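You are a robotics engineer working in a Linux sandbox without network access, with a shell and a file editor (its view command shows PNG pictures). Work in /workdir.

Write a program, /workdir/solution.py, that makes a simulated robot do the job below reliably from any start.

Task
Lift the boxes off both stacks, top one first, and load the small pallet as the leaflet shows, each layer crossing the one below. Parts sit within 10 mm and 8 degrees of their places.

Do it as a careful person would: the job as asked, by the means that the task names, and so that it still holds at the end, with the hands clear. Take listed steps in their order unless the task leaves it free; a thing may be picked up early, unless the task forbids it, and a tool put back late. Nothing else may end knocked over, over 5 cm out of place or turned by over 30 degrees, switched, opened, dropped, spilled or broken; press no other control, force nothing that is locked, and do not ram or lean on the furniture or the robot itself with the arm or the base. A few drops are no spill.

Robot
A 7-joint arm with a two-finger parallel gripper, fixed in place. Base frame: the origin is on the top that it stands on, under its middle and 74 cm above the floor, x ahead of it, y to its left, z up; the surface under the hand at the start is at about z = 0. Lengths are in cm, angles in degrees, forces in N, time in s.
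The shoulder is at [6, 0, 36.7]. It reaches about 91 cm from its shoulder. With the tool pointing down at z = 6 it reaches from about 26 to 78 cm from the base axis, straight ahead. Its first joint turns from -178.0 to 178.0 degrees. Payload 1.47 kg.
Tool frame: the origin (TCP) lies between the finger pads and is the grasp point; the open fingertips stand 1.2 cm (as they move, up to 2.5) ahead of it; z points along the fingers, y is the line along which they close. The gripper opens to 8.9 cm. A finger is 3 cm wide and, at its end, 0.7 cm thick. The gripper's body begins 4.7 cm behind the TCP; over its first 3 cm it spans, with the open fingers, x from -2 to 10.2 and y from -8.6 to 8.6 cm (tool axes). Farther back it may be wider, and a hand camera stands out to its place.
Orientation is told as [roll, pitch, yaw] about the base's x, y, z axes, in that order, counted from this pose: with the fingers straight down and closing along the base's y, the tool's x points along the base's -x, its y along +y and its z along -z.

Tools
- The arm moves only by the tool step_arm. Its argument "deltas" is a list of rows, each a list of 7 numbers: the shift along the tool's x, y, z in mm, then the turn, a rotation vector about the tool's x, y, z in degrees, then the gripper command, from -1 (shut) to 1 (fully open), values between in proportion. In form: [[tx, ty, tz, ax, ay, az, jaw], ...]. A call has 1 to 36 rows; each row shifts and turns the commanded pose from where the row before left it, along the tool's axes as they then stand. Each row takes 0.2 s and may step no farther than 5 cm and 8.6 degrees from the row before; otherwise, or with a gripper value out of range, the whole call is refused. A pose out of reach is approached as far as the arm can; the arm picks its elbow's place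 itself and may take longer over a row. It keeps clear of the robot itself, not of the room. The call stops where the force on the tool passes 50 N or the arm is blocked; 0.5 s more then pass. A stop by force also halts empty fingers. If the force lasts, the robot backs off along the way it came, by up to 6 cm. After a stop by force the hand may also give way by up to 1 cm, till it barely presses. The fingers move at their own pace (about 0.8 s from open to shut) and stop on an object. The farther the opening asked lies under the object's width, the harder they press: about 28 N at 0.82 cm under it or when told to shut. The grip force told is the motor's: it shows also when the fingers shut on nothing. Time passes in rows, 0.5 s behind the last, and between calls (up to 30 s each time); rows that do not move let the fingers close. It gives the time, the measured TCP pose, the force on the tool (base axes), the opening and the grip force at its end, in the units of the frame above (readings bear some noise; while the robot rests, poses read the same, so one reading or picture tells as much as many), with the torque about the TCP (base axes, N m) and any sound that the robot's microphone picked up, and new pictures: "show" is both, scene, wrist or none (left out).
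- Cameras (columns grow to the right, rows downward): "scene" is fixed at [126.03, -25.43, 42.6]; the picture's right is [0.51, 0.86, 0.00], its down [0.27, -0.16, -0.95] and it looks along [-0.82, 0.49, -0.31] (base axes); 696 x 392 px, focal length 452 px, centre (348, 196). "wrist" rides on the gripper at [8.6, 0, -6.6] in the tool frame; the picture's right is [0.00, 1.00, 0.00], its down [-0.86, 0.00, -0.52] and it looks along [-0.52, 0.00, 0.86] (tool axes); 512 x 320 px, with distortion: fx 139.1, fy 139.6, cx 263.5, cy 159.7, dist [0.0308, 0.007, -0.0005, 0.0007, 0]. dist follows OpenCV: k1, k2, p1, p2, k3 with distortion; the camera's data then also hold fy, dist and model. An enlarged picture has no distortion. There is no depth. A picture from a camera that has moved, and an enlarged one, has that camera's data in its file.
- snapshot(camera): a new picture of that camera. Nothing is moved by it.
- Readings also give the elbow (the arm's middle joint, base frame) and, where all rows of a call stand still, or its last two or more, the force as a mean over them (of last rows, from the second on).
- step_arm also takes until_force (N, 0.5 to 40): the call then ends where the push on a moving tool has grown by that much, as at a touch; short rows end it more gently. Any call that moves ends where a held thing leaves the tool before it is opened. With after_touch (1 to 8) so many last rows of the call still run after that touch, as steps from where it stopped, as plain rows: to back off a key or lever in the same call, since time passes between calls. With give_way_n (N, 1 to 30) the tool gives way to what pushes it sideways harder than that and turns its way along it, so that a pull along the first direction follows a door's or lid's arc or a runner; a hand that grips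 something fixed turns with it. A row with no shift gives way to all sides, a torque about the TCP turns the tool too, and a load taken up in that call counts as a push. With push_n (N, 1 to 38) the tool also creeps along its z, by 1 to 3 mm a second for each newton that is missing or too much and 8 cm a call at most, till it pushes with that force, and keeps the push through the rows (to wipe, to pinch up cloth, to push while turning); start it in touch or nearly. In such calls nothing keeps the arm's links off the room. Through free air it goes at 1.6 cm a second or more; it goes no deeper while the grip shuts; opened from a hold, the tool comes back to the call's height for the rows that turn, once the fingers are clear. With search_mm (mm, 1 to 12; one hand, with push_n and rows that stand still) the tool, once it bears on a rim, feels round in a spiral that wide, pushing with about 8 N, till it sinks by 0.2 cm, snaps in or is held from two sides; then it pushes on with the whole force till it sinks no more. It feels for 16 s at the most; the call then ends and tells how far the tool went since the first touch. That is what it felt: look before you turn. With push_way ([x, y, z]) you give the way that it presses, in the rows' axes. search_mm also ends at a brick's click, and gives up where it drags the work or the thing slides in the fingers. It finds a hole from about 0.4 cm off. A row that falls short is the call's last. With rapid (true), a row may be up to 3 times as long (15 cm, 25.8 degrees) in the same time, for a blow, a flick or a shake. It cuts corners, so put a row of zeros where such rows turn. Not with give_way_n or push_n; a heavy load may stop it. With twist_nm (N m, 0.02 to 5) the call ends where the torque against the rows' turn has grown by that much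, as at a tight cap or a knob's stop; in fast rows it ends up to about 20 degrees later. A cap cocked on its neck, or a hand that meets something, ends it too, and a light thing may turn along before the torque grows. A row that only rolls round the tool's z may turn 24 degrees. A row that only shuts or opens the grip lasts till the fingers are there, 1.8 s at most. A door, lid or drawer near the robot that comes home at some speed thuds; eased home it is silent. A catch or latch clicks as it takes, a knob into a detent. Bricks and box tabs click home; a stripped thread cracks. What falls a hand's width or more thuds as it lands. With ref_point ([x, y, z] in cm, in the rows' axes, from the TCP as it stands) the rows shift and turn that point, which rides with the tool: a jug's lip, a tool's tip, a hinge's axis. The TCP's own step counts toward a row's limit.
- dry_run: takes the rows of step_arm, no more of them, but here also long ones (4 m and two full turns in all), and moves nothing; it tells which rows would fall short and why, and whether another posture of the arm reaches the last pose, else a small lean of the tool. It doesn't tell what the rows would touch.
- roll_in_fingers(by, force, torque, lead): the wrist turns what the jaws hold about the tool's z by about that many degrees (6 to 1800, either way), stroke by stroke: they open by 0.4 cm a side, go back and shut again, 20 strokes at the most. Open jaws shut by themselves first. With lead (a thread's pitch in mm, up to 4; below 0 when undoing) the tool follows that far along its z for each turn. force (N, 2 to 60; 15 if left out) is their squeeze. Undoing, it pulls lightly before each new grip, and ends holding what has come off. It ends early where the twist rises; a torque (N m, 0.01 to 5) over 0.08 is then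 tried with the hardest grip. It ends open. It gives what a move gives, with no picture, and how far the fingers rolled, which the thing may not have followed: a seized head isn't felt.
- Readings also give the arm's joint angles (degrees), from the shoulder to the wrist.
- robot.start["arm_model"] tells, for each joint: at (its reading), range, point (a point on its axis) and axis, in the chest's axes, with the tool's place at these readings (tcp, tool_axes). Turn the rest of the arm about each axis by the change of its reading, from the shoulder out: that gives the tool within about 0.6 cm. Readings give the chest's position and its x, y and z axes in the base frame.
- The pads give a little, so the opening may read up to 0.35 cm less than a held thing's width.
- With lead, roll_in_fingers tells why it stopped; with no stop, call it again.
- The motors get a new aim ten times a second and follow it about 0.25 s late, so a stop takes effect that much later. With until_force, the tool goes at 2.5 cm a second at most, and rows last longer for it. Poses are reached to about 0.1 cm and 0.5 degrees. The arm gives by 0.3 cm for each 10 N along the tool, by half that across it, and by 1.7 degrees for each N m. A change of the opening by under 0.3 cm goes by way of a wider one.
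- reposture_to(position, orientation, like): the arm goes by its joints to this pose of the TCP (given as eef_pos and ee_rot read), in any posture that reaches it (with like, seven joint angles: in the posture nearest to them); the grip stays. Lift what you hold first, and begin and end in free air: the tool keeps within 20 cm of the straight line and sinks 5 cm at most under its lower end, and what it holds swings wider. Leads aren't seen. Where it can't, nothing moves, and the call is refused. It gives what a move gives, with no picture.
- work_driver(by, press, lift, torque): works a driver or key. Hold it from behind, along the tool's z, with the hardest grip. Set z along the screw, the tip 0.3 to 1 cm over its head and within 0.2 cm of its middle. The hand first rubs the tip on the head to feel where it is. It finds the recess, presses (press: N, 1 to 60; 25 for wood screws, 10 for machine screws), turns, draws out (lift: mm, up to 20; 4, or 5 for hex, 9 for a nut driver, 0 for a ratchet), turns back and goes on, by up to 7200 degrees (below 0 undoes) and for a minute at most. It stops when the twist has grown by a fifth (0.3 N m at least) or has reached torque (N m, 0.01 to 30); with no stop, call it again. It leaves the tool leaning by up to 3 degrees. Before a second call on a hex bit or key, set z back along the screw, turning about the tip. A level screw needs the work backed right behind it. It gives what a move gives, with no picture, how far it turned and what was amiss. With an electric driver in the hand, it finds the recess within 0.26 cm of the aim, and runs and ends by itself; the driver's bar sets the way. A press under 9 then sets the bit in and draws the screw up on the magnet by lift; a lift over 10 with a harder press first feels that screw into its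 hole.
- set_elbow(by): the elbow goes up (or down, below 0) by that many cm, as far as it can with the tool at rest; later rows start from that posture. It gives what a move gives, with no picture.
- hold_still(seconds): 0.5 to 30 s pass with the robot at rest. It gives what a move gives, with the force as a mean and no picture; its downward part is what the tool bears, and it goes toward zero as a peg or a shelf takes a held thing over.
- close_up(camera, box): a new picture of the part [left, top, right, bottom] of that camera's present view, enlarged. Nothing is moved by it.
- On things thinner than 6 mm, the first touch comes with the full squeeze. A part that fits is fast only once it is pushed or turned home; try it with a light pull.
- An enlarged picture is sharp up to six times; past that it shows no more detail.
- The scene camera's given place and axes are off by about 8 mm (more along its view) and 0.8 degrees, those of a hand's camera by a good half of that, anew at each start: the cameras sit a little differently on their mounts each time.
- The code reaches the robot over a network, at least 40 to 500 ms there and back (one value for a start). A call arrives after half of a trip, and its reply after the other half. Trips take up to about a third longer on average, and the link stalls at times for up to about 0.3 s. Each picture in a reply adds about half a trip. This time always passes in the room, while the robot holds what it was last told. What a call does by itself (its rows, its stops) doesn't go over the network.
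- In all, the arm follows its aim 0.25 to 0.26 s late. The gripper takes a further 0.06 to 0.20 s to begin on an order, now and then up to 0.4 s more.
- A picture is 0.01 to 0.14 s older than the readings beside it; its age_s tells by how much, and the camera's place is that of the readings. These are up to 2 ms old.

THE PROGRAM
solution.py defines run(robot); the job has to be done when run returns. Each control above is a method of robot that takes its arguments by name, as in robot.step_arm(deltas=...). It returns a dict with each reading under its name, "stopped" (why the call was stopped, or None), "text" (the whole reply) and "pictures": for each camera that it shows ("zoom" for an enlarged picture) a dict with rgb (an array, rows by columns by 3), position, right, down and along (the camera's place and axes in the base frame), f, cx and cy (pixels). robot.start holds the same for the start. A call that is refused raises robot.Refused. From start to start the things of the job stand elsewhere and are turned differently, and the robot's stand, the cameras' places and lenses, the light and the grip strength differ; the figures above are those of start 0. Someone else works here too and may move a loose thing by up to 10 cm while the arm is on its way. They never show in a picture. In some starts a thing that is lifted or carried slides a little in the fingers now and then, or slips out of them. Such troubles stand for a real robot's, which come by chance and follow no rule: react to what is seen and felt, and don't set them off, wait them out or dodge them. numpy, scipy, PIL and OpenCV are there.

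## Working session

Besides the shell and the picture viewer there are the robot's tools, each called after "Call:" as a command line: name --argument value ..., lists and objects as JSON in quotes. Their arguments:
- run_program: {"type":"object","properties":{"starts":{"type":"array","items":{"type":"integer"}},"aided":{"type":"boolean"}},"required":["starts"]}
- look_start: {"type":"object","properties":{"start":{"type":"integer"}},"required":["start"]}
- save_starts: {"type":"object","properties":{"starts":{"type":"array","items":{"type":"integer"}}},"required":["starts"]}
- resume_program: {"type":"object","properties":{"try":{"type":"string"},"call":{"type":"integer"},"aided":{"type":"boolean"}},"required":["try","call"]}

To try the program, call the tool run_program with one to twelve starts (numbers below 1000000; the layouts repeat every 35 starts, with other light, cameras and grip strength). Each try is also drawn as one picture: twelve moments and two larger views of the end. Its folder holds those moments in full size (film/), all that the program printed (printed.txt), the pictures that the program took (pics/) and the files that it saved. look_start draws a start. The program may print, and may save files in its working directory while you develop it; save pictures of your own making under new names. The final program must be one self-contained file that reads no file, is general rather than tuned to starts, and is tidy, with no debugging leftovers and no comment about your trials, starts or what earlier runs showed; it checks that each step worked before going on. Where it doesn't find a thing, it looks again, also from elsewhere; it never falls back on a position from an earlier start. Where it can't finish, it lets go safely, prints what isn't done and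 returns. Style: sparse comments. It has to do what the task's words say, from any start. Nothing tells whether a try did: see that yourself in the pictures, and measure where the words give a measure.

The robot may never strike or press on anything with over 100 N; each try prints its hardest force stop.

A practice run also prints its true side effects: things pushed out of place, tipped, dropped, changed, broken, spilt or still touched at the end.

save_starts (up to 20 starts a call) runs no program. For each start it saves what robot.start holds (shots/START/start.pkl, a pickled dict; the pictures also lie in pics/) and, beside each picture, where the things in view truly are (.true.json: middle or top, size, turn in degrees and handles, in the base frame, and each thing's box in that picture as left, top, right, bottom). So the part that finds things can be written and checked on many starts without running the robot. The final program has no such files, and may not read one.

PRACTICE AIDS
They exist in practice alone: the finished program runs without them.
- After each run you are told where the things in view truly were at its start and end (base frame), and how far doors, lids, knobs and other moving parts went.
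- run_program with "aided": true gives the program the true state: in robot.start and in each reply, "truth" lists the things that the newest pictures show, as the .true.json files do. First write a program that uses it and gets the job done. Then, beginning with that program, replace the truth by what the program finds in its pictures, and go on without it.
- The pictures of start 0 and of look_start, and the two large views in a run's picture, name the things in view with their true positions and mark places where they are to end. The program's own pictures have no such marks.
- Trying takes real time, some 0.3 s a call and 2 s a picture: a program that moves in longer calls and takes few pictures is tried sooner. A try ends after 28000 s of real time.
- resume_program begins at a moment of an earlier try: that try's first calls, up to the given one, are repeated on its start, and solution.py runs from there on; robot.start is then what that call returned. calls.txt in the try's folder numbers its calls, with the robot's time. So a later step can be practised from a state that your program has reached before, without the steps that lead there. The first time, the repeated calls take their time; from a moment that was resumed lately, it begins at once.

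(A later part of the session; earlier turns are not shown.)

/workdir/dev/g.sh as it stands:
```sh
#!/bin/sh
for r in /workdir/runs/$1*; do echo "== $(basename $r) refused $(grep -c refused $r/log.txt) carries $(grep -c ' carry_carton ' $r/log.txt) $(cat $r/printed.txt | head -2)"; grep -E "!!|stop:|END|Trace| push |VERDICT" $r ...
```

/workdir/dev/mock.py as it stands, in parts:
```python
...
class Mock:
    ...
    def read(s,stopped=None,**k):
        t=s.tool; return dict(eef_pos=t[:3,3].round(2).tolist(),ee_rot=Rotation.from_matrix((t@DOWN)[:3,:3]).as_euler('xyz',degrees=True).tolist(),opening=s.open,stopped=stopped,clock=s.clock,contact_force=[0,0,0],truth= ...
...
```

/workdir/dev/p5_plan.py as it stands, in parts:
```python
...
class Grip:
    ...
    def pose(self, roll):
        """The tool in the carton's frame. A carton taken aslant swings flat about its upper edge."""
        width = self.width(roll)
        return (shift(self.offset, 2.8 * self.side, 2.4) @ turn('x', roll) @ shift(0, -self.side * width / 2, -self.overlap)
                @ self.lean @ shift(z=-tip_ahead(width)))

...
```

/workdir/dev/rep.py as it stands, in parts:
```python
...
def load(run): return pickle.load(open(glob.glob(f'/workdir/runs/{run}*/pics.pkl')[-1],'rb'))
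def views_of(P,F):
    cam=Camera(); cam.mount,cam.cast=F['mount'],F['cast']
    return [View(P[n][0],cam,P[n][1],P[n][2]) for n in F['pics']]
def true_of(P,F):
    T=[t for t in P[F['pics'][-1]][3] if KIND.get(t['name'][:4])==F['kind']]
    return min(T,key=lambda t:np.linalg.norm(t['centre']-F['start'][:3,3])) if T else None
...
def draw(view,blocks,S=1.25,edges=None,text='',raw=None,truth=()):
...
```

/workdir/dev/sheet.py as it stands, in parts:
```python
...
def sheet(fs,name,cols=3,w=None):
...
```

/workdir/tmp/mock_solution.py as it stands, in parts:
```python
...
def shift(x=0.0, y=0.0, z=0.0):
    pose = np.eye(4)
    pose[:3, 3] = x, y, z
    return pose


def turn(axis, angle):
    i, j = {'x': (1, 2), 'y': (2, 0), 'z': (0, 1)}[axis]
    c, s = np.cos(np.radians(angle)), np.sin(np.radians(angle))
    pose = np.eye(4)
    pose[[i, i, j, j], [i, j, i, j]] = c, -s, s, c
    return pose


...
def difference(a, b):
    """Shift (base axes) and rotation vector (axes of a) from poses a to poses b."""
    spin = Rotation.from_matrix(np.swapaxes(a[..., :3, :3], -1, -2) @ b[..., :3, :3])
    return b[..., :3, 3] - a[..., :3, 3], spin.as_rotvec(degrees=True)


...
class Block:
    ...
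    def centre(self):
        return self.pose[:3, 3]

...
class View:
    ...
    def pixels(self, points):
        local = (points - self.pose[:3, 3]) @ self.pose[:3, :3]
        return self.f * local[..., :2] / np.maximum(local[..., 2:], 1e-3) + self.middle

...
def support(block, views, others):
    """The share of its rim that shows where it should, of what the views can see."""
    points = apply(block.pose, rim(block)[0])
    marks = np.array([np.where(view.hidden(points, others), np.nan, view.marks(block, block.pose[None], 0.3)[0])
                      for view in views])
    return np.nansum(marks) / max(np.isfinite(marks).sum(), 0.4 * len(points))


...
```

```bash
cd /workdir; dev/g.sh 021 220 20; ls runs/021*142; cat runs/021*147/log.txt | cut -c1-220 | head -80
```

```text
== 021_start140 refused 0 carries 13 
386       stop: stopped in row 10: the held thing left the tool; the commanded pose is [82.56, 10.41, 25.89] goal [82.56 10.38 25.84] F [-0.4, -0.7, -1.1] o 0.0 
386 !! TROUBLE a move ended short (stopped in row 10: the held thing left the tool; the commanded pose is now the measured one) | arm.go(arm.at_height(take, take[2, 3] + height - box.centre[ [82.56, 10.41, 25.89] o 0.0 F
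551 VERDICT pallet [0.09 0.12] w 0.10/0 | b 0.36/0 0.13/0 0.38/0 0.47/0 | w 0.33/0 0.15/0 0.18/0 0.19/0 | g 0.25/0 0.13/0 0.18/0 0.41/0
551 END cpu 52 pics 83 []
== 021_start142 refused 0 carries 8 Stopped: the hand has no way to get at a box. Not done: loading the white, green boxes.
332       stop: stopped in row 3: the force on the tool changed by as much as was aske [47.34, -4.79, 20.67] goal [47.35 -4.79 16.51] F [0.1, 0.9, -3.1] o 5.59 
338       stop: stopped in row 4: the force on the tool changed by as much as was aske [43.08, -3.83, 20.67] goal [43.04 -3.84 16.82] F [-0.2, 0.9, -2.2] o 5.59 
348       stop: stopped in row 5: the force on the tool passed its limit at 50 N (the  [38.42, -0.78, 19.72] goal [38.14 -0.85 13.5 ] F [-3.5, 0.1, 3.4] o 5.59 
348 !! TROUBLE a move ended short (stopped in row 5: the force on the tool passed its limit at 50 N (the readings are from after the stop); the commanded pose is now the measured one) | arm.go(shift(z=5) @ outside @ low)
349       stop: stopped in row 2: the force on the tool changed by as much as was aske [38.43, -0.78, 19.72] goal [38.42 -0.78  3.  ] F [1.0, 0.2, -1.6] o 5.59 
499 !! TROUBLE the hand has no way to get at a box | raise Trouble('the hand has no way to get at a box') [40.09, -14.99, 39.71] o 8.86 F [0.2, 0.4, 0.2] 
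504 VERDICT pallet [ 0.11 -0.15] w 0.14/0 | b 0.47/0 0.25/0 0.04/0 0.38/0 | w 0.29/0 0.19/0 10.19/89 0.08/1 | g 36.39/83 34.15/5 34.94/6 27.26/7
504 END cpu 417 pics 75 ['white', 'green']
== 021_start146 refused 0 carries 13 
579 VERDICT pallet [-0.06  0.07] w 0.00/0 | b 0.19/0 0.15/0 0.28/0 0.48/0 | w 0.25/1 0.64/0 0.08/0 0.15/0 | g 0.19/0 0.11/0 0.38/0 0.58/0
579 END cpu 47 pics 80 []
== 021_start147 refused 0 carries 0 Stopped: the wide box does not lie at its place. Not done: loading the wide, brown, white, green boxes.
85 !! TROUBLE the wide box is not where it was | raise Trouble('the wide box is not where it was') [11.59, -25.94, 15.97] o 8.85 F [0.1, 0.5, 0.6] 
103 !! TROUBLE the wide box is not where it was | raise Trouble('the wide box is not where it was') [11.69, -25.96, 16.03] o 8.85 F [-0.2, -0.3, -0.2] 
122 !! TROUBLE the wide box is not where it was | raise Trouble('the wide box is not where it was') [11.58, -25.96, 16.09] o 8.85 F [-1.1, -0.1, 0.0] 
140 !! TROUBLE the wide box is not where it was | raise Trouble('the wide box is not where it was') [11.64, -26.03, 16.0] o 8.85 F [-0.4, -0.3, 0.3] 
158 !! TROUBLE the wide box is not where it was | raise Trouble('the wide box is not where it was') [11.51, -25.96, 16.01] o 8.85 F [0.2, -0.4, -0.1] 
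176 !! TROUBLE the wide box is not where it was | raise Trouble('the wide box is not where it was') [11.56, -25.91, 16.02] o 8.85 F [-0.2, -0.7, 0.3] 
193 !! TROUBLE the wide box is not where it was | raise Trouble('the wide box is not where it was') [11.6, -25.97, 16.03] o 8.85 F [0.2, -0.2, 0.1] 
212 !! TROUBLE the wide box is not where it was | raise Trouble('the wide box is not where it was') [11.55, -25.92, 16.11] o 8.85 F [0.1, -0.2, -0.1] 
230 !! TROUBLE the wide box is not where it was | raise Trouble('the wide box is not where it was') [11.61, -26.06, 16.04] o 8.85 F [0.4, -0.9, -1.3] 
242 !! TROUBLE the wide box does not lie at its place | raise Trouble('the wide box does not lie at its place') [21.75, -25.7, 45.85] o 8.85 F [-0.4, -0.2, 0.0] 
247 VERDICT pallet [ 0.01 -0.19] w 35.48/6 | b 23.83/82 14.63/8 22.19/82 17.44/75 | w 26.94/15 25.10/7 23.06/83 27.52/75 | g 40.14/82 30.89/8 38.38/82 34.05/75
247 END cpu 55 pics 39 ['wide', 'brown', 'white', 'green']
== 021_start148 refused 0 carries 0 Stopped: the wide box does not lie at its place. Not done: loading the wide, brown, white, green boxes.
96 push 
115 push 
115 !! TROUBLE the arm has no way to get at a box | raise Trouble('the arm has no way to get at a box') [37.88, 3.92, 35.08] o 8.83 F [-0.4, 1.0, 0.0] 
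122 push 
122 !! TROUBLE the arm has no way to get at a box | raise Trouble('the arm has no way to get at a box') [37.62, 4.18, 35.06] o 8.83 F [-0.4, 0.3, 0.4] 
129 push 
129 !! TROUBLE the arm has no way to get at a box | raise Trouble('the arm has no way to get at a box') [37.62, 4.17, 35.06] o 8.83 F [-0.5, 0.0, -0.1] 
136 push 
136 !! TROUBLE the arm has no way to get at a box | raise Trouble('the arm has no way to get at a box') [37.62, 4.15, 35.06] o 8.83 F [-0.4, -0.3, -0.9] 
143 push 
160 push 
160 !! TROUBLE the arm has no way to get at a box | raise Trouble('the arm has no way to get at a box') [37.65, 4.22, 35.09] o 8.83 F [0.5, -0.5, 0.1] 
168 push 
168 !! TROUBLE the arm has no way to get at a box | raise Trouble('the arm has no way to get at a box') [37.63, 4.13, 35.1] o 8.83 F [0.0, 0.0, -0.2] 
174 !! TROUBLE the wide box does not lie at its place | raise Trouble('the wide box does not lie at its place') [37.68, 4.06, 35.05] o 8.83 F [-0.1, 0.0, 0.1] 
180 VERDICT pallet [-0.08  0.3 ] w 0.89/0 | b 21.46/77 16.25/13 14.18/89 18.09/1 | w 28.86/87 23.31/14 26.51/88 20.21/2 | g 37.59/78 32.33/12 30.60/89 34.38/5
180 END cpu 29 pics 33 ['wide', 'brown', 'white', 'green']
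== 021_start149 refused 0 carries 12 
474 VERDICT pallet [-0.07 -0.05] w 0.28/0 | b 0.17/0 0.24/0 0.10/0 0.17/0 | w 0.17/0 0.25/0 0.17/0 0.15/0 | g 0.19/0 0.25/0 0.10/0 0.19/0
474 END cpu 42 pics 76 []
== 021_start150 refused 25 carries 5 Stopped: the hand has no way to get at a box. Not done: loading the brown, white, green boxes.
176       stop: stopped in row 10: the held thing left the tool; the commanded pose is [49.81, 14.37, 21.3] goal [36.85  6.64 21.16] F [0.2, 0.1, -0.4] o 0.02 
176 !! TROUBLE a move ended short (stopped in row 10: the held thing left the tool; the commanded pose is now the measured one) | arm.go(raised(goal, height) @ hold) [49.81, 14.37, 21.3] o 0.02 F [0.2, 0.1, -0.4] 
255 !! TROUBLE the carton is not where it was | raise Trouble('the carton is not where it was') [22.83, -22.32, 20.97] o 7.99 F [1.0, 0.4, -0.4] 
469 !! TROUBLE the hand has no way to get at a box | raise Trouble('the hand has no way to get at a box') [40.67, -3.03, 35.88] o 8.86 F [0.4, -1.4, 0.9] 
475 VERDICT pallet [ 0.02 -0.03] w 0.36/0 | b 0.19/0 0.41/0 10.19/90 0.17/0 | w 22.04/69 24.51/31 26.62/59 21.77/21 | g 37.49/68 32.58/33 36.59/68 28.44/22
475 END cpu 210 pics 58 ['brown', 'white', 'green']
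== 021_start151 refused 0 carries 17 
309       stop: stopped in row 8: the held thing left the tool; the commanded pose is  [28.94, -10.96, 25.71] goal [ 28.99 -11.1   25.89] F [-1.1, -0.2, -0.4] o 0.01 
309 !! TROUBLE a move ended short (stopped in row 8: the held thing left the tool; the commanded pose is now the measured one) | arm.go(arm.at_height(take, take[2, 3] + height - box.centre[ [28.94, -10.96, 25.71] o 0.01 
558       stop: stopped in row 7: the held thing left the tool; the commanded pose is  [29.12, -0.58, 15.97] goal [29.01 -0.58 30.69] F [1.1, -0.7, 0.7] o 0.0 
558 !! TROUBLE a move ended short (stopped in row 7: the held thing left the tool; the commanded pose is now the measured one) | arm.go(arm.at_height(take, take[2, 3] + height - box.centre[ [29.12, -0.58, 15.97] o 0.0 F 
616 VERDICT pallet [0.17 0.14] w 0.22/0 | b 0.31/1 0.31/0 0.22/0 0.37/0 | w 0.39/0 0.33/0 0.13/0 0.19/0 | g 0.39/0 0.19/1 0.26/0 0.63/0
616 END cpu 51 pics 95 []
== 021_start152 refused 12 carries 12 
647 VERDICT pallet [-0.01  0.01] w 0.50/0 | b 0.27/0 0.17/0 0.33/1 0.25/0 | w 0.29/0 0.35/0 0.19/0 0.29/0 | g 0.25/0 0.25/0 0.41/0 0.41/0
647 END cpu 43 pics 76 []
== 021_start153 refused 0 carries 14 
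513 VERDICT pallet [-0.11 -0.  ] w 0.14/0 | b 0.17/0 0.25/1 0.15/0 0.05/0 | w 0.10/0 0.17/0 0.19/0 0.10/0 | g 0.37/0 0.26/0 0.05/0 0.33/0
513 END cpu 44 pics 84 []
calls.txt
film
film.png
log.txt
pics
pics.pkl
printed.txt
solution.py
0 survey 
4     scan<find_pallet pallet pic [0] sup 0.82 moved [0.26 0.29 0.  ] [0. 0. 1.] | [32.48  5.89  1.55]
36     find_pallet<survey pallet pic [0] sup 0.82 moved [-0.01  0.01  0.  ] [ 0.  0. -0.] | err 0.84 [ 0.67 -0.51 -0.05] yaw -0.3 tilt 0/0
36     find_pallet<survey pallet pic [1] sup 0.88 moved [-0.09  0.88  0.  ] [0. 0. 0.] | err 0.07 [-0.    0.05 -0.05] yaw -0.1 tilt 0/0
36     find_pallet<survey pallet pic [2] sup 0.91 moved [0.   0.63 0.  ] [0. 0. 0.] | err 0.26 [ 0.24 -0.07 -0.05] yaw -0.1 tilt 0/0
36     find_pallet<survey pallet pic [3] sup 0.92 moved [-0.42  0.56  0.  ] [0. 0. 0.] | err 0.41 [-0.01 -0.41 -0.05] yaw -0.2 tilt 0/0
43 map_table 
43     scan<map_table leaflet pic [0, 1, 2, 3, 4, 5] sup 0.83 moved [ 0.97 -0.01  0.02] [ 0. -0. -0.] | [17.09 42.78 13.3 ]
43 find 
43     scan<find wide pic [0, 1, 2, 3, 4, 5] sup 0.91 moved [-0.2  -0.26  0.  ] [ 0.  0. -1.] | [ 23.02 -16.83  16.9 ]
62     confirm<check wide pic [6, 7] sup 0.76 moved [ 0.15 -0.56  0.  ] [ 0.  0. -0.] | err 0.82 [ 0.49 -0.66  0.  ] yaw 0.3 tilt 0/0
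62     confirm<check wide pic [6, 7] sup 0.27 moved [1.28 0.61 0.  ] [0. 0. 0.] | err 4.76 [-3.55 -3.18  0.  ] yaw 0.6 tilt 0/0
62     confirm<check wide pic [6, 7] sup 0.46 moved [1.78 0.33 0.  ] [ 0.  0. -3.] | err 1.35 [-0.66 -1.17  0.  ] yaw -2.8 tilt 0/0
62     confirm<check wide pic [6, 7] sup 0.56 moved [-1.9   0.31  0.  ] [ 0.  0. -3.] | err 1.18 [1.14 0.27 0.  ] yaw -2.2 tilt 0/0
62     confirm<check wide pic [6, 7] sup 0.34 moved [0.46 0.05 0.  ] [0. 0. 1.] | err 6.47 [5.46 3.47 0.  ] yaw 1.6 tilt 0/0
62     confirm<check wide pic [6, 7] sup 0.91 moved [ 0.18 -0.    0.62] [-0. -3.  0.] | err 1.04 [ 0.63 -0.55  0.62] yaw 0.3 tilt 3/0
62     confirm<check wide pic [6, 7] sup 0.90 moved [-0.    0.61 -0.79] [10.  0. -0.] | err 0.81 [ 0.1  -0.19 -0.79] yaw 0.3 tilt 10/0
62 find 
62     scan<find brown pic [0, 1, 2, 3, 4, 5, 6, 7] sup 0.86 moved [-0.11 -0.03  0.  ] [ 0.  0. -1.] | [55.58 35.42 12.  ]
62     scan<find brown pic [0, 1, 2, 3, 4, 5, 6, 7] sup 0.84 moved [0.12 0.18 0.  ] [0. 0. 0.] | [40.4 28.2 12. ]
73     confirm<check brown pic [8, 9] sup 0.93 moved [-0.01  0.06  0.  ] [ 0.  0. -0.] | err 0.23 [-0.06 -0.22  0.  ] yaw 0.4 tilt 0/0
78     confirm<check brown pic [10, 11] sup 0.96 moved [-0.13 -0.07  0.  ] [0. 0. 0.] | err 0.25 [-0.   -0.25  0.  ] yaw 0.3 tilt 0/0
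78 load_wide 
78 carry_wide 
83    wide plan depth 1.6 tilt 24 skew 0 heading 90 [-78.  32. -34. 120.  40. 126. -74.]
85     face<carry_wide wide pic [12] sup 0.42 moved [ 0.2  -0.   -0.07] [ 0. -1.  0.] | err 0.81 [-0.03  0.06 -0.8 ] yaw 0.6 tilt 10/0
85     face<carry_wide wide pic [12] sup 0.40 moved [ 0.25 -0.    0.72] [  0. -10.   0.] | err 1.63 [-0.04  1.51 -0.6 ] yaw 9.5 tilt 10/0
85     face<carry_wide wide pic [12] sup 0.56 moved [ 0.39 -0.    1.62] [-0. 25. -0.] | err 3.79 [-0.11 -3.56 -1.3 ] yaw -24.3 tilt 10/0
85     face<carry_wide wide pic [12] sup 0.33 moved [ 0.79 -0.   -0.24] [  0. -18.  -0.] | err 0.90 [ 0.   -0.27 -0.85] yaw 18.0 tilt 10/0
85     face<carry_wide wide pic [12] sup 0.43 moved [ 0.79 -0.   -1.17] [-0.  9.  0.] | err 2.71 [-0.76  2.58 -0.37] yaw -8.6 tilt 10/0
85     face<carry_wide wide pic [12] sup 0.34 moved [ 1.06 -0.   -0.61] [-0.  1. -0.] | err 5.47 [ 3.67 -3.66 -1.74] yaw -0.8 tilt 10/0
85     face<carry_wide wide pic [12] sup 0.41 moved [-1.27  0.   -1.3 ] [-0. 10. -0.] | err 3.44 [-1.17  3.23 -0.24] yaw -10.0 tilt 10/0
85 !! TROUBLE the wide box is not where it was | raise Trouble('the wide box is not where it was') [11.59, -25.94, 15.97] o 8.85 F [0.1, 0.5, 0.6] 
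85 let_go 
89 recover 
97     confirm<check wide pic [13, 14] sup 0.89 moved [-0.    0.04  0.  ] [0. 0. 0.] | err 0.86 [ 0.05 -0.16 -0.84] yaw 0.2 tilt 10/0
97 carry_wide 
100    wide plan depth 1.6 tilt 24 skew 0 heading 90 [-77.  33. -36. 119.  40. 127. -75.]
103     face<carry_wide wide pic [15] sup 0.40 moved [ 2.15  0.   -0.5 ] [-0.  5.  0.] | err 1.49 [-0.52  1.27 -0.58] yaw -5.1 tilt 10/0
103     face<carry_wide wide pic [15] sup 0.42 moved [ 0.14 -0.   -0.1 ] [  0. -18.   0.] | err 2.64 [-0.2   2.6  -0.43] yaw 18.2 tilt 10/0
103     face<carry_wide wide pic [15] sup 0.59 moved [0.41 0.   1.63] [-0. 25. -0.] | err 3.78 [-0.14 -3.55 -1.29] yaw -24.5 tilt 10/0
103     face<carry_wide wide pic [15] sup 0.35 moved [ 1.35 -0.    0.15] [  0. -10.   0.] | err 1.17 [ 0.16 -0.69 -0.93] yaw 9.6 tilt 10/0
103     face<carry_wide wide pic [15] sup 0.44 moved [ 0.66 -0.   -1.03] [-0.  8. -0.] | err 2.64 [-0.85  2.47 -0.38] yaw -7.9 tilt 10/0
103     face<carry_wide wide pic [15] sup 0.34 moved [ 0.36  0.   -0.31] [ 0. -2. -0.] | err 5.76 [ 3.64 -4.09 -1.79] yaw 2.1 tilt 10/0
103     face<carry_wide wide pic [15] sup 0.42 moved [-1.35 -0.   -1.  ] [-0. 11. -0.] | err 3.21 [-1.33  2.91 -0.26] yaw -10.7 tilt 10/0
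103 !! TROUBLE the wide box is not where it was | raise Trouble('the wide box is not where it was') [11.69, -25.96, 16.03] o 8.85 F [-0.2, -0.3, -0.2] 
103 let_go 
108 recover 
116     confirm<check wide pic [16, 17] sup 0.87 moved [-0.03 -0.01 -0.  ] [ 0.  0. -0.] | err 0.86 [ 0.04 -0.18 -0.84] yaw 0.1 tilt 10/0
116 carry_wide 
119    wide plan depth 1.6 tilt 24 skew 0 heading 90 [-77.  33. -36. 119.  40. 127. -75.]
122     face<carry_wide wide pic [18] sup 0.42 moved [ 2.1   0.   -0.69] [0. 4. 0.] | err 1.66 [-0.46  1.5  -0.56] yaw -3.6 tilt 10/0
122     face<carry_wide wide pic [18] sup 0.42 moved [0.22 0.   0.72] [ 0. -9. -0.] | err 1.60 [-0.05  1.48 -0.6 ] yaw 9.4 tilt 10/0
122     face<carry_wide wide pic [18] sup 0.58 moved [ 0.26 -0.    1.8 ] [-0. 25.  0.] | err 4.06 [-0.18 -3.83 -1.33] yaw -24.9 tilt 10/0
122     face<carry_wide wide pic [18] sup 0.36 moved [ 1.52 -0.   -0.48] [  0. -15.   0.] | err 0.82 [ 0.02  0.22 -0.79] yaw 14.8 tilt 10/0
122     face<carry_wide wide pic [18] sup 0.41 moved [ 0.62 -0.   -1.24] [-0.  7.  0.] | err 2.77 [-0.74  2.64 -0.36] yaw -7.1 tilt 10/0
122     face<carry_wide wide pic [18] sup 0.30 moved [ 1.21  0.   -0.51] [0. 3. 0.] | err 5.54 [ 3.63 -3.81 -1.75] yaw -2.9 tilt 10/0
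122     face<carry_wide wide pic [18] sup 0.37 moved [-1.01 -0.   -1.34] [-0.  9.  0.] | err 3.83 [-1.4   3.56 -0.16] yaw -8.9 tilt 10/0
122 !! TROUBLE the wide box is not where it was | raise Trouble('the wide box is not where it was') [11.58, -25.96, 16.09] o 8.85 F [-1.1, -0.1, 0.0] 
122 let_go 
126 recover 
135     confirm<check wide pic [19, 20] sup 0.90 moved [ 0.01 -0.   -0.  ] [-0. -0.  0.] | err 0.86 [ 0.04 -0.18 -0.84] yaw 0.1 tilt 10/0
135 carry_wide 
138    wide plan depth 1.6 tilt 24 skew 0 heading 90 [-78.  33. -35. 119.  40. 127. -75.]
140     face<carry_wide wide pic [21] sup 0.41 moved [ 0.16  0.   -0.3 ] [ 0. -2. -0.] | err 0.84 [ 0.    0.33 -0.77] yaw 2.3 tilt 10/0
140     face<carry_wide wide pic [21] sup 0.41 moved [ 0.26 -0.    0.48] [  0. -11.   0.] | err 1.89 [-0.05  1.8  -0.56] yaw 11.1 tilt 10/0
140     face<carry_wide wide pic [21] sup 0.58 moved [-0.03  0.    1.82] [-0. 25. -0.] | err 4.27 [-0.02 -4.04 -1.37] yaw -24.7 tilt 10/0
140     face<carry_wide wide pic [21] sup 0.37 moved [ 1.21 -0.   -0.  ] [  0. -11.   0.] | err 1.09 [ 0.18 -0.57 -0.91] yaw 11.4 tilt 10/0
140     face<carry_wide wide pic [21] sup 0.42 moved [ 0.65 -0.   -1.1 ] [-0.  8.  0.] | err 2.62 [-0.8   2.46 -0.38] yaw -8.2 tilt 10/0
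140     face<carry_wide wide pic [21] sup 0.36 moved [ 0.31  0.   -0.55] [ 0. -4.  0.] | err 5.54 [ 3.65 -3.78 -1.75] yaw 4.5 tilt 10/0
140     face<carry_wide wide pic [21] sup 0.41 moved [-1.15  0.   -1.31] [-0. 10. -0.] | err 3.56 [-1.26  3.32 -0.21] yaw -10.1 tilt 10/0
140 !! TROUBLE the wide box is not where it was | raise Trouble('the wide box is not where it was') [11.64, -26.03, 16.0] o 8.85 F [-0.4, -0.3, 0.3] 
140 let_go 
144 recover 
152     confirm<check wide pic [22, 23] sup 0.89 moved [0.01 0.01 0.  ] [0. 0. 0.] | err 0.86 [ 0.04 -0.16 -0.84] yaw 0.2 tilt 10/0
152 carry_wide 
155    wide plan depth 1.6 tilt 24 skew 0 heading 90 [-77.  33. -36. 119.  40. 127. -75.]
158     face<carry_wide wide pic [24] sup 0.36 moved [ 1.79 -0.   -0.51] [0. 4. 0.] | err 1.32 [-0.36  1.11 -0.62] yaw -4.1 tilt 10/0
158     face<carry_wide wide pic [24] sup 0.41 moved [ 0.24 -0.    0.72] [ 0. -9.  0.] | err 1.62 [-0.04  1.51 -0.6 ] yaw 9.3 tilt 10/0
158     face<carry_wide wide pic [24] sup 0.54 moved [0.19 0.   1.69] [-0. 26. -0.] | err 4.09 [-0.03 -3.86 -1.35] yaw -25.4 tilt 10/0
```

```bash
cd /workdir; cat dev/rep2.py dev/rep.py; python3 dev/rep2.py 147:6,7,12,13
```

```text
exec(open('/workdir/dev/rep.py').read().split("if __name__")[0])
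ims=[]
for a in sys.argv[1:]:
    run,ns=a.split(':'); P,FF=load(run if '_' in run else '0*_start'+run) if 0 else pickle.load(open(sorted(glob.glob(f'/workdir/runs/*{run}/pics.pkl'))[-1],'rb'))
    for n in map(int,ns.split(',')):
        Fs=[F for F in FF if n in F['pics']]
        if not Fs:
            ims.append(cv2.resize(np.ascontiguousarray(P[n][0]['rgb'][...,::-1]),None,fx=1.25,fy=1.25)); continue
        F=Fs[0]; v=views_of(P,F)[F['pics'].index(n)]; es=0
        if F['who'].startswith('face'):
            b=apply(inv(F['start']),v.pose[None,:3,3])[0,0]; es=np.sign(b)*(abs(b)>F['size'][0]/2+1.5)
        ims.append(draw(v,[Block(F['kind'],F['end'],F['size'],es)],edges=0.3,text='%s %d %.2f'%(run,n,F['sup']),truth=[Block(F['kind'],F['start'],F['size'],es)]))
sheet(ims,'/workdir/tmp/s.png',3)
import pickle,sys,glob,time
for n in ('p1_geo','p2_arm','p3_view','p4_eye','p5_plan','p6_job'): exec(open(f'/workdir/dev/{n}.py').read())
np.set_printoptions(precision=2,suppress=True,linewidth=200)
sys.path.insert(0,'/workdir/dev'); from sheet import sheet
KIND={'wide':'wide','brow':'brown','whit':'white','gree':'green','smal':'pallet'}
def load(run): return pickle.load(open(glob.glob(f'/workdir/runs/{run}*/pics.pkl')[-1],'rb'))
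def views_of(P,F):
    cam=Camera(); cam.mount,cam.cast=F['mount'],F['cast']
    return [View(P[n][0],cam,P[n][1],P[n][2]) for n in F['pics']]
def true_of(P,F):
    T=[t for t in P[F['pics'][-1]][3] if KIND.get(t['name'][:4])==F['kind']]
    return min(T,key=lambda t:np.linalg.norm(t['centre']-F['start'][:3,3])) if T else None
def others_of(F): return [Block(*o) for o in F['others']]
def draw(view,blocks,S=1.25,edges=None,text='',raw=None,truth=()):
    im=cv2.resize(np.nan_to_num(view.image[...,::-1],nan=90).astype(np.uint8) if raw is None else np.ascontiguousarray(raw[...,::-1]),None,fx=S,fy=S,interpolation=cv2.INTER_CUBIC)
    for bs,col in((truth,(0,255,0)),(blocks,(0,0,255))):
      for b in bs:
        for p in view.pixels(apply(b.pose,rim(b,0.5)[0])): cv2.circle(im,tuple(np.clip((p+.5)*S,-99,9999).astype(int)),1,col,-1)
    if edges:
      for b in blocks:
        for p in view.edges(b,edges,[])[1]: cv2.circle(im,tuple(((p+.5)*S).astype(int)),2,(255,0,0),-1)
    cv2.putText(im,text,(4,int(310*S)),0,0.6,(0,255,255),2)
    return im
if __name__=='__main__':
    P,FF=load(sys.argv[1]); ims=[]
    for n in map(int,sys.argv[2:]):
        Fs=[F for F in FF if F['pics']==[n]]
        if not Fs:
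            ims.append(cv2.resize(np.ascontiguousarray(P[n][0]['rgb'][...,::-1]),None,fx=1.25,fy=1.25)); continue
        F=Fs[0]; v=views_of(P,F)[0]
        ims.append(draw(v,[Block(F['kind'],F['end'],F['size'])],edges=0.3,text='%d %.2f'%(n,F['sup']),truth=[Block(F['kind'],F['start'],F['size'])]))
    sheet(ims,'/workdir/tmp/s.png',3)
```

View /workdir/tmp/s.png

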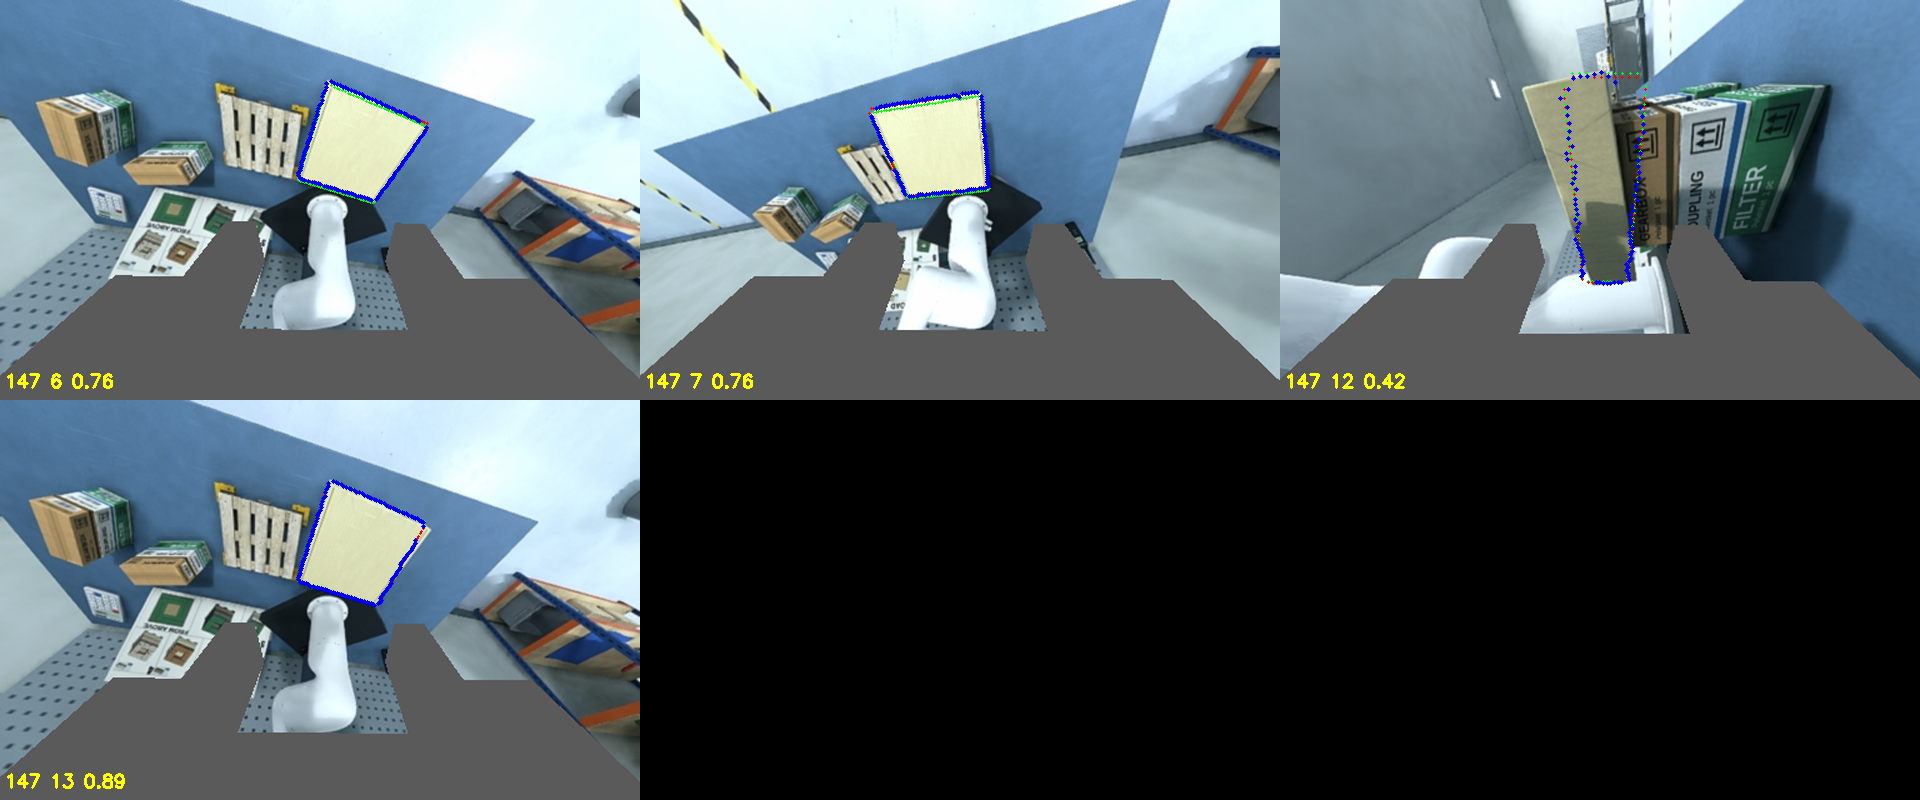

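```bash
cd /workdir; cat > tmp/t.py <<'E'
exec(open('/workdir/dev/rep.py').read().split("if __name__")[0])
P,FF=pickle.load(open(glob.glob('/workdir/runs/021*147/pics.pkl')[-1],'rb'))
ims=[]
for n in (6,7,13,14):
    F=[F for F in FF if n in F['pics']][0]; v=views_of(P,F)[F['pics'].index(n)]
    t=true_of(P,F); tb=Block('wide',shift(*t['centre'])@turn('z',t['yaw']))
    print(n,v.pose[:3,3],t['centre'],difference(np.eye(4),F['mount']), support(tb,[v],[]))
    im=draw(v,[],S=4,truth=[tb],raw=P[n][0]['rgb'])
    c=(v.pixels(tb.centre[None])[0]*4).astype(int)
    ims.append(im[max(c[1]-300,0):max(c[1]-300,0)+600,c[0]-320:c[0]+320])
sheet(ims,'/workdir/tmp/s.png',2)
E
python3 tmp/t.py; tail -3 runs/021*147/log.txt | cut -c1-400
```

```text
6 [ 40.25 -20.59  52.48] [23.0, -16.5, 16.9] (array([ 0.13,  0.36, -0.44]), array([-0.12, -0.05, -0.55])) 0.8009169655629185
7 [ 26.57 -34.26  52.49] [23.0, -16.5, 16.9] (array([ 0.13,  0.36, -0.44]), array([-0.12, -0.05, -0.55])) 0.8113170565937713
13 [ 40.38 -20.19  51.52] [23.0, -16.5, 16.9] (array([ 0.12,  0.23, -0.38]), array([-0.27, -0.06, -0.44])) 0.8178702128176234
14 [ 26.69 -34.08  51.46] [23.0, -16.5, 16.9] (array([ 0.12,  0.23, -0.38]), array([-0.27, -0.06, -0.44])) 0.8243271436252113
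242 let_go 
247 VERDICT pallet [ 0.01 -0.19] w 35.48/6 | b 23.83/82 14.63/8 22.19/82 17.44/75 | w 26.94/15 25.10/7 23.06/83 27.52/75 | g 40.14/82 30.89/8 38.38/82 34.05/75
247 END cpu 55 pics 39 ['wide', 'brown', 'white', 'green'] mount [ 0.12  0.23 -0.38] [-0.27 -0.06 -0.44] cast [-0.08  0.07] [('leaflet', array([17.09, 42.78, 13.3 ]), array([42. , 30.5,  0.4])), ('wall', array([-11.54,  49.17,   0.  ]), array([240.,  10., 130.])), ('table', array([19.36, 16.42,  6.65]), array([149. ,  80. , 213.3]))]
```

View /workdir/tmp/s.png

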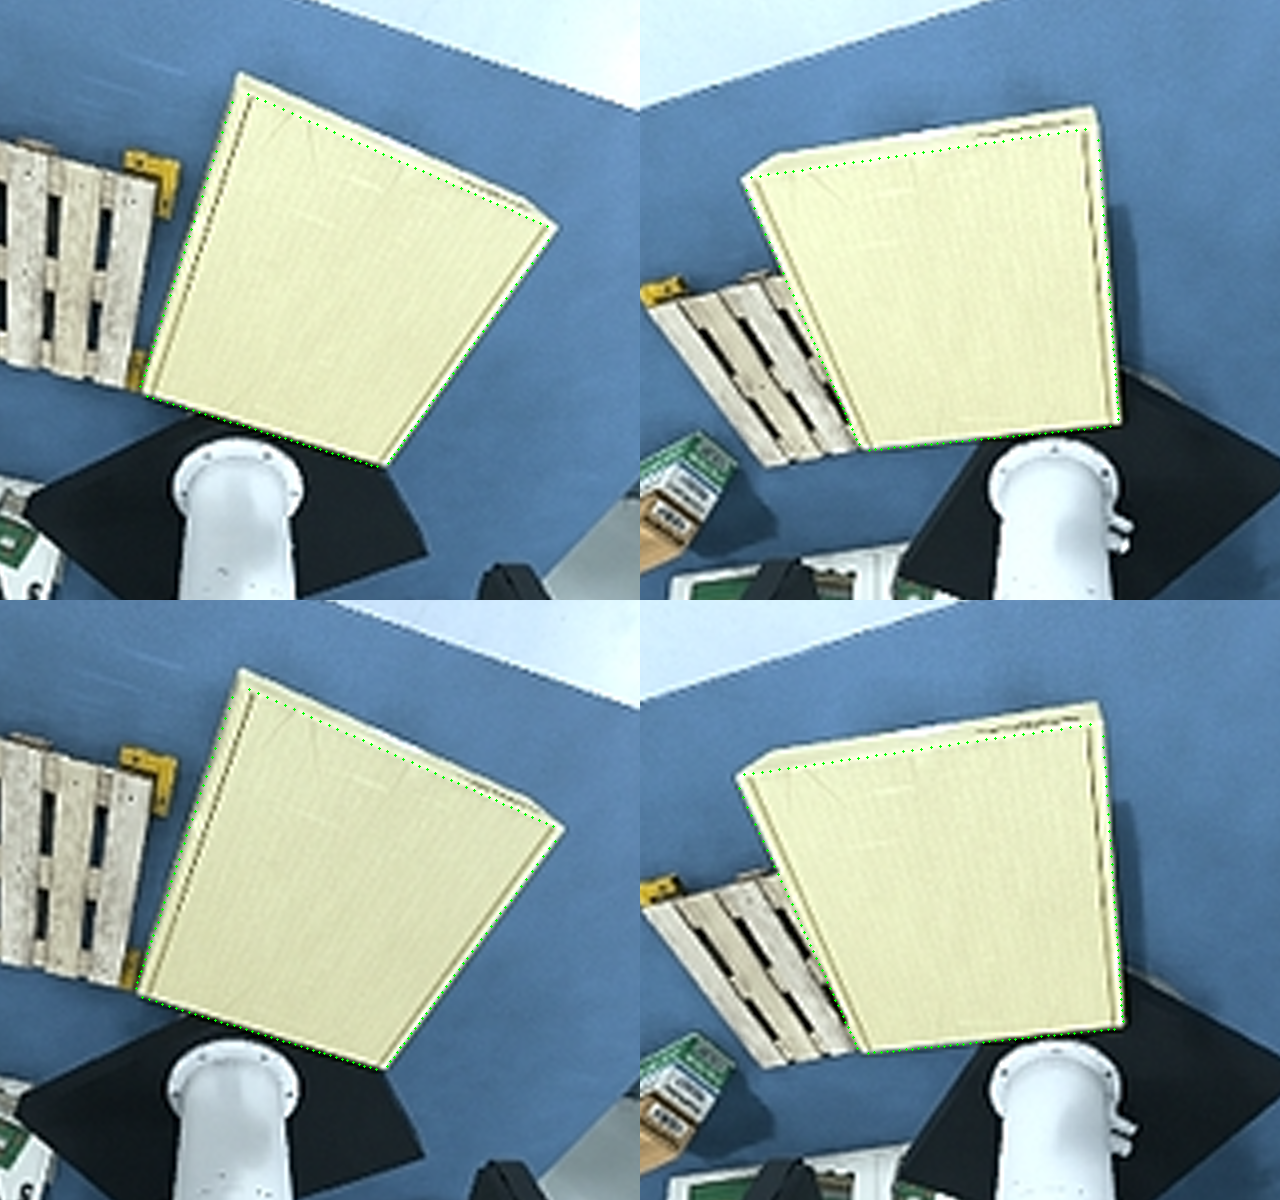

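```bash
cd /workdir; awk '$1>=290' runs/021*142/log.txt | cut -c1-200 | head -70; python3 dev/rep2.py 142:$(awk '$1>=322 && $1<=350' runs/021*142/log.txt | grep -o 'pic \[[0-9]*' | grep -o '[0-9]*' | sort -nu | tr '\n' ',' | sed 's/,$//')
```

```text
295     face<feel_carton white pic [50] sup 0.74 moved [ 0.17 -0.    0.09] [ 0.  1. -0.] | err 0.24 [ 0.16 -0.06  0.17] yaw 0.0 tilt 1/0
295     face<feel_carton white pic [50] sup 0.61 moved [ 0.24 -0.    1.56] [-0.  7.  0.] | err 0.28 [ 0.22 -0.06 -0.17] yaw 0.0 tilt 8/0
295     face<feel_carton white pic [50] sup 0.73 moved [ 0.18 -0.    0.1 ] [-0.  0. -0.] | err 0.24 [ 0.16 -0.06  0.17] yaw 0.0 tilt 0/0
295     face<feel_carton white pic [50] sup 0.55 moved [1.05 0.   0.13] [0. 0. 0.] | err 1.98 [-1.97 -0.06  0.21] yaw 0.0 tilt 1/0
295     face<feel_carton white pic [50] sup 0.69 moved [-1.74  0.    0.08] [0. 1. 0.] | err 1.25 [ 1.24 -0.06  0.15] yaw 0.0 tilt 1/0
295     face<feel_carton white pic [50] sup 0.62 moved [-2.01  0.    0.09] [-0. -0. -0.] | err 8.02 [-8.02 -0.06  0.19] yaw -0.0 tilt 0/0
295     face<feel_carton white pic [50] sup 0.46 moved [-1.09  0.   -0.02] [ 0. -1. -0.] | err 4.89 [ 4.89 -0.06  0.04] yaw -0.0 tilt 1/0
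306     confirm<carry_carton white pic [51] sup 0.96 moved [ 0.02 -0.09  0.  ] [ 0.  0. -0.] | err 0.16 [ 0.08 -0.09  0.1 ] yaw -0.0 tilt 0/0
310 carry_carton white [29.01  0.4   7.2 ] o-3 R8 p-0 -> [51.16 -5.2 ] q [  31  -34  -24  164  -26   53 -146]
311     confirm<carry_carton white pic [52] sup 0.97 moved [0.1  0.09 0.  ] [ 0.  0. -1.] | err 0.20 [0.2  0.02 0.  ] yaw -0.3 tilt 0/0
322     face<feel_carton white pic [53] sup 0.76 moved [0.99 0.   0.88] [-0.  1.  0.] | err 0.82 [-0.8   0.13  0.09] yaw -0.3 tilt 7/7
322     face<feel_carton white pic [53] sup 0.31 moved [-0.01 -0.    1.09] [-0.  6. -0.] | err 1.51 [ 0.16 -0.2  -1.49] yaw 0.3 tilt 9/7
322     face<feel_carton white pic [53] sup 0.74 moved [ 0.76 -0.    0.86] [-0.  0. -0.] | err 0.59 [-0.57  0.1   0.07] yaw -0.4 tilt 7/7
322     face<feel_carton white pic [53] sup 0.64 moved [ 1.47 -0.    0.87] [-0.  0.  0.] | err 1.71 [ 1.69 -0.19  0.08] yaw -0.4 tilt 7/7
322     face<feel_carton white pic [53] sup 0.74 moved [-2.13  0.    0.86] [ 0.  0. -0.] | err 0.70 [-0.68  0.11  0.08] yaw -0.3 tilt 7/7
322     face<feel_carton white pic [53] sup 0.62 moved [1.74 0.   0.16] [  0. -10.   0.] | err 4.48 [ 4.39 -0.63 -0.63] yaw -1.7 tilt 13/7
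322     face<feel_carton white pic [53] sup 0.74 moved [0.5  0.   0.86] [-0.  0.  0.] | err 6.32 [-6.27  0.84  0.08] yaw -0.4 tilt 7/7
328     face<feel_carton white pic [54] sup 0.56 moved [-1.4  -0.    0.16] [ 0. -4. -0.] | err 0.69 [-0.59  0.05  0.34] yaw 0.1 tilt 4/1
328     face<feel_carton white pic [54] sup 0.36 moved [0.42 0.   1.05] [-0. 13.  0.] | err 1.35 [ 1.23  0.05 -0.57] yaw 0.1 tilt 13/1
328     face<feel_carton white pic [54] sup 0.50 moved [-1.53 -0.   -0.32] [ 0.  0. -0.] | err 0.73 [-0.72  0.05 -0.14] yaw 0.1 tilt 0/1
328     face<feel_carton white pic [54] sup 0.50 moved [ 1.45  0.   -0.33] [ 0. -0. -0.] | err 0.76 [-0.74  0.05 -0.15] yaw 0.1 tilt 0/1
328     face<feel_carton white pic [54] sup 0.60 moved [ 1.55 -0.   -0.3 ] [ 0. -1. -0.] | err 5.36 [ 5.36  0.06 -0.11] yaw 0.1 tilt 1/1
328     face<feel_carton white pic [54] sup 0.49 moved [ 1.15 -0.   -0.75] [  0. -10.  -0.] | err 4.08 [-4.04  0.05 -0.57] yaw 0.1 tilt 10/1
328     face<feel_carton white pic [54] sup 0.60 moved [-1.43  0.   -0.3 ] [ 0. -1. -0.] | err 5.39 [ 5.38  0.06 -0.11] yaw 0.1 tilt 1/1
332       stop: stopped in row 3: the force on the tool changed by as much as was aske [47.34, -4.79, 20.67] goal [47.35 -4.79 16.51] F [0.1, 0.9, -3.1] o 5.59 
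334     face<feel_carton white pic [55] sup 0.77 moved [-0.89 -0.   -0.11] [-0.  1.  0.] | err 0.13 [-0.11 -0.05  0.05] yaw 0.0 tilt 1/0
334     face<feel_carton white pic [55] sup 0.41 moved [ 0.61 -0.    1.29] [-0. 11.  0.] | err 1.44 [ 1.39 -0.05 -0.36] yaw 0.0 tilt 11/0
334     face<feel_carton white pic [55] sup 0.67 moved [-0.93 -0.   -0.12] [-0.  0.  0.] | err 0.15 [-0.14 -0.05  0.04] yaw 0.0 tilt 1/0
334     face<feel_carton white pic [55] sup 0.62 moved [ 1.15  0.   -0.14] [ 0. -3. -0.] | err 1.06 [-1.06 -0.05  0.02] yaw -0.0 tilt 3/0
334     face<feel_carton white pic [55] sup 0.86 moved [ 1.79  0.   -0.06] [ 0. -1. -0.] | err 5.58 [ 5.58 -0.05  0.09] yaw -0.0 tilt 1/0
334     face<feel_carton white pic [55] sup 0.48 moved [ 1.32 -0.   -0.68] [  0. -10.  -0.] | err 3.92 [-3.89 -0.05 -0.51] yaw -0.0 tilt 10/0
334     face<feel_carton white pic [55] sup 0.87 moved [-1.24 -0.   -0.08] [-0. -2. -0.] | err 5.55 [ 5.55 -0.05  0.07] yaw -0.0 tilt 1/0
338       stop: stopped in row 4: the force on the tool changed by as much as was aske [43.08, -3.83, 20.67] goal [43.04 -3.84 16.82] F [-0.2, 0.9, -2.2] o 5.59 
345     face<feel_carton white pic [56] sup 0.71 moved [ 0.55 -0.    0.12] [-0.  0. -0.] | err 6.16 [-6.1   0.86  0.02] yaw -0.4 tilt 0/1
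345     face<feel_carton white pic [56] sup 0.72 moved [ 0.56 -0.    1.9 ] [-0.  1.  0.] | err 6.17 [-6.11  0.86 -0.  ] yaw -0.4 tilt 1/1
345     face<feel_carton white pic [56] sup 0.71 moved [0.54 0.   0.11] [0. 0. 0.] | err 6.15 [-6.09  0.86  0.01] yaw -0.4 tilt 0/1
345     face<feel_carton white pic [56] sup 0.71 moved [-1.86  0.    0.21] [0. 1. 0.] | err 0.76 [-0.73  0.16  0.11] yaw -0.4 tilt 1/1
345     face<feel_carton white pic [56] sup 0.50 moved [-1.5   0.    0.09] [-0.  1. -0.] | err 7.10 [-7.04  0.98 -0.01] yaw -0.4 tilt 1/1
345     face<feel_carton white pic [56] sup 0.73 moved [1.04 0.   0.21] [ 0.  1. -0.] | err 0.66 [-0.64  0.15  0.11] yaw -0.4 tilt 1/1
345     face<feel_carton white pic [56] sup 0.04 moved [ 1.21  0.   -0.15] [-0. -3. -0.] | err 12.82 [-12.7    1.72  -0.26] yaw -0.4 tilt 3/1
348       stop: stopped in row 5: the force on the tool passed its limit at 50 N (the  [38.42, -0.78, 19.72] goal [38.14 -0.85 13.5 ] F [-3.5, 0.1, 3.4] o 5.59 
348 !! TROUBLE a move ended short (stopped in row 5: the force on the tool passed its limit at 50 N (the readings are from after the stop); the commanded pose is now the measured one) | arm.go(shift(z
348 let_go 
349       stop: stopped in row 2: the force on the tool changed by as much as was aske [38.43, -0.78, 19.72] goal [38.42 -0.78  3.  ] F [1.0, 0.2, -1.6] o 5.59 
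354 recover 
360     confirm<check white pic [57, 58] sup 0.26 moved [-0.86 -0.6   0.  ] [0. 0. 6.] | err 7.20 [-5.77  1.3  -4.1 ] yaw 4.8 tilt 0/80
360     confirm<check white pic [57, 58] sup 0.22 moved [-1.15 -0.35  0.  ] [ 0.  0. -3.] | err 4.58 [ 1.38  1.5  -4.1 ] yaw 1.8 tilt 0/80
360     confirm<check white pic [57, 58] sup 0.22 moved [1.35 0.81 0.  ] [0. 0. 4.] | err 5.84 [-4.14  0.46 -4.1 ] yaw 9.1 tilt 0/80
360     confirm<check white pic [57, 58] sup 0.16 moved [-0.81  2.07  0.  ] [0. 0. 9.] | err 9.02 [-8.   -0.72 -4.1 ] yaw 13.7 tilt 0/80
360     confirm<check white pic [57, 58] sup 0.05 moved [-1.21  0.34  0.  ] [0. 0. 3.] | err 11.39 [-10.57   1.06  -4.1 ] yaw 8.1 tilt 0/80
360     confirm<check white pic [57, 58] sup 0.23 moved [-1.5   0.    1.07] [-0. -4.  0.] | err 5.39 [-4.27  1.27 -3.03] yaw 4.8 tilt 4/80
360     confirm<check white pic [57, 58] sup 0.20 moved [ 0.   -1.53  1.57] [ 2.  0. -0.] | err 6.88 [-5.74  2.84 -2.53] yaw 4.8 tilt 2/80
366     confirm<check white pic [59, 60] sup 0.19 moved [-1.21  0.07  0.  ] [0. 0. 4.] | err 6.89 [-5.51  0.6  -4.1 ] yaw 2.6 tilt 0/80
366     confirm<check white pic [59, 60] sup 0.40 moved [-1.93  1.62  0.  ] [ 0.  0. -5.] | err 4.93 [ 2.31 -1.48 -4.1 ] yaw -2.3 tilt 0/80
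366     confirm<check white pic [59, 60] sup 0.21 moved [-0.61  1.12  0.  ] [0. 0. 3.] | err 4.61 [-1.98 -0.73 -4.1 ] yaw 5.5 tilt 0/80
366     confirm<check white pic [59, 60] sup 0.15 moved [-1.    0.58  0.  ] [0. 0. 1.] | err 8.58 [-7.54  0.14 -4.1 ] yaw 3.5 tilt 0/80
366     confirm<check white pic [59, 60] sup 0.04 moved [-1.36  1.2   0.  ] [0. 0. 6.] | err 11.01 [-10.21  -0.32  -4.1 ] yaw 9.1 tilt 0/80
366     confirm<check white pic [59, 60] sup 0.26 moved [-1.64  0.   -2.31] [ 0. 14.  0.] | err 7.51 [-3.87  0.5  -6.41] yaw 2.6 tilt 14/80
366     confirm<check white pic [59, 60] sup 0.22 moved [-0.    0.6   0.93] [12.  0. -0.] | err 6.39 [-5.55  0.   -3.17] yaw 2.6 tilt 12/80
366 find 
366     scan<find white pic [57, 58, 59, 60] sup 0.61 moved [-0.2  -0.18  0.  ] [0. 0. 3.] | [ -4.39 -47.75   2.4 ]
366     scan<find white pic [57, 58, 59, 60] sup 0.63 moved [-0.26  0.01  0.  ] [0. 0. 3.] | [ 21.34 -35.7   20.1 ]
366     scan<find white pic [57, 58, 59, 60] sup 0.59 moved [-0.41 -0.03  0.  ] [0. 0. 1.] | [ 45.59 -15.53  20.1 ]
366     scan<find white pic [57, 58, 59, 60] sup 0.51 moved [-0.03  0.06  0.  ] [0. 0. 6.] | [ 23.44 -42.54  20.1 ]
366     scan<find white pic [57, 58, 59, 60] sup 0.66 moved [-0.11 -0.2   0.  ] [0. 0. 2.] | [ 27.16 -41.67   7.2 ]
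366     scan<find white pic [57, 58, 59, 60] sup 0.60 moved [-0.66  0.17  0.  ] [0. 0. 4.] | [ 17.4  -43.55  10.5 ]
366     scan<find white pic [57, 58, 59, 60] sup 0.52 moved [-0.31  0.45  0.  ] [ 0.  0. -3.] | [ 45.16 -13.08  15.3 ]
366     scan<find white pic [57, 58, 59, 60] sup 0.52 moved [-0.73  0.02  0.  ] [ 0.  0. -4.] | [ 20.66 -42.15  15.3 ]
366     scan<find white pic [57, 58, 59, 60] sup 0.50 moved [-0.07  0.08  0.  ] [ 0.  0. -2.] | [ 30.9  -30.54  15.3 ]
366     scan<find white pic [57, 58, 59, 60] sup 0.64 moved [-0.57 -0.04  0.  ] [ 0.  0. -6.] | [ 50.94 -18.62  15.3 ]
```

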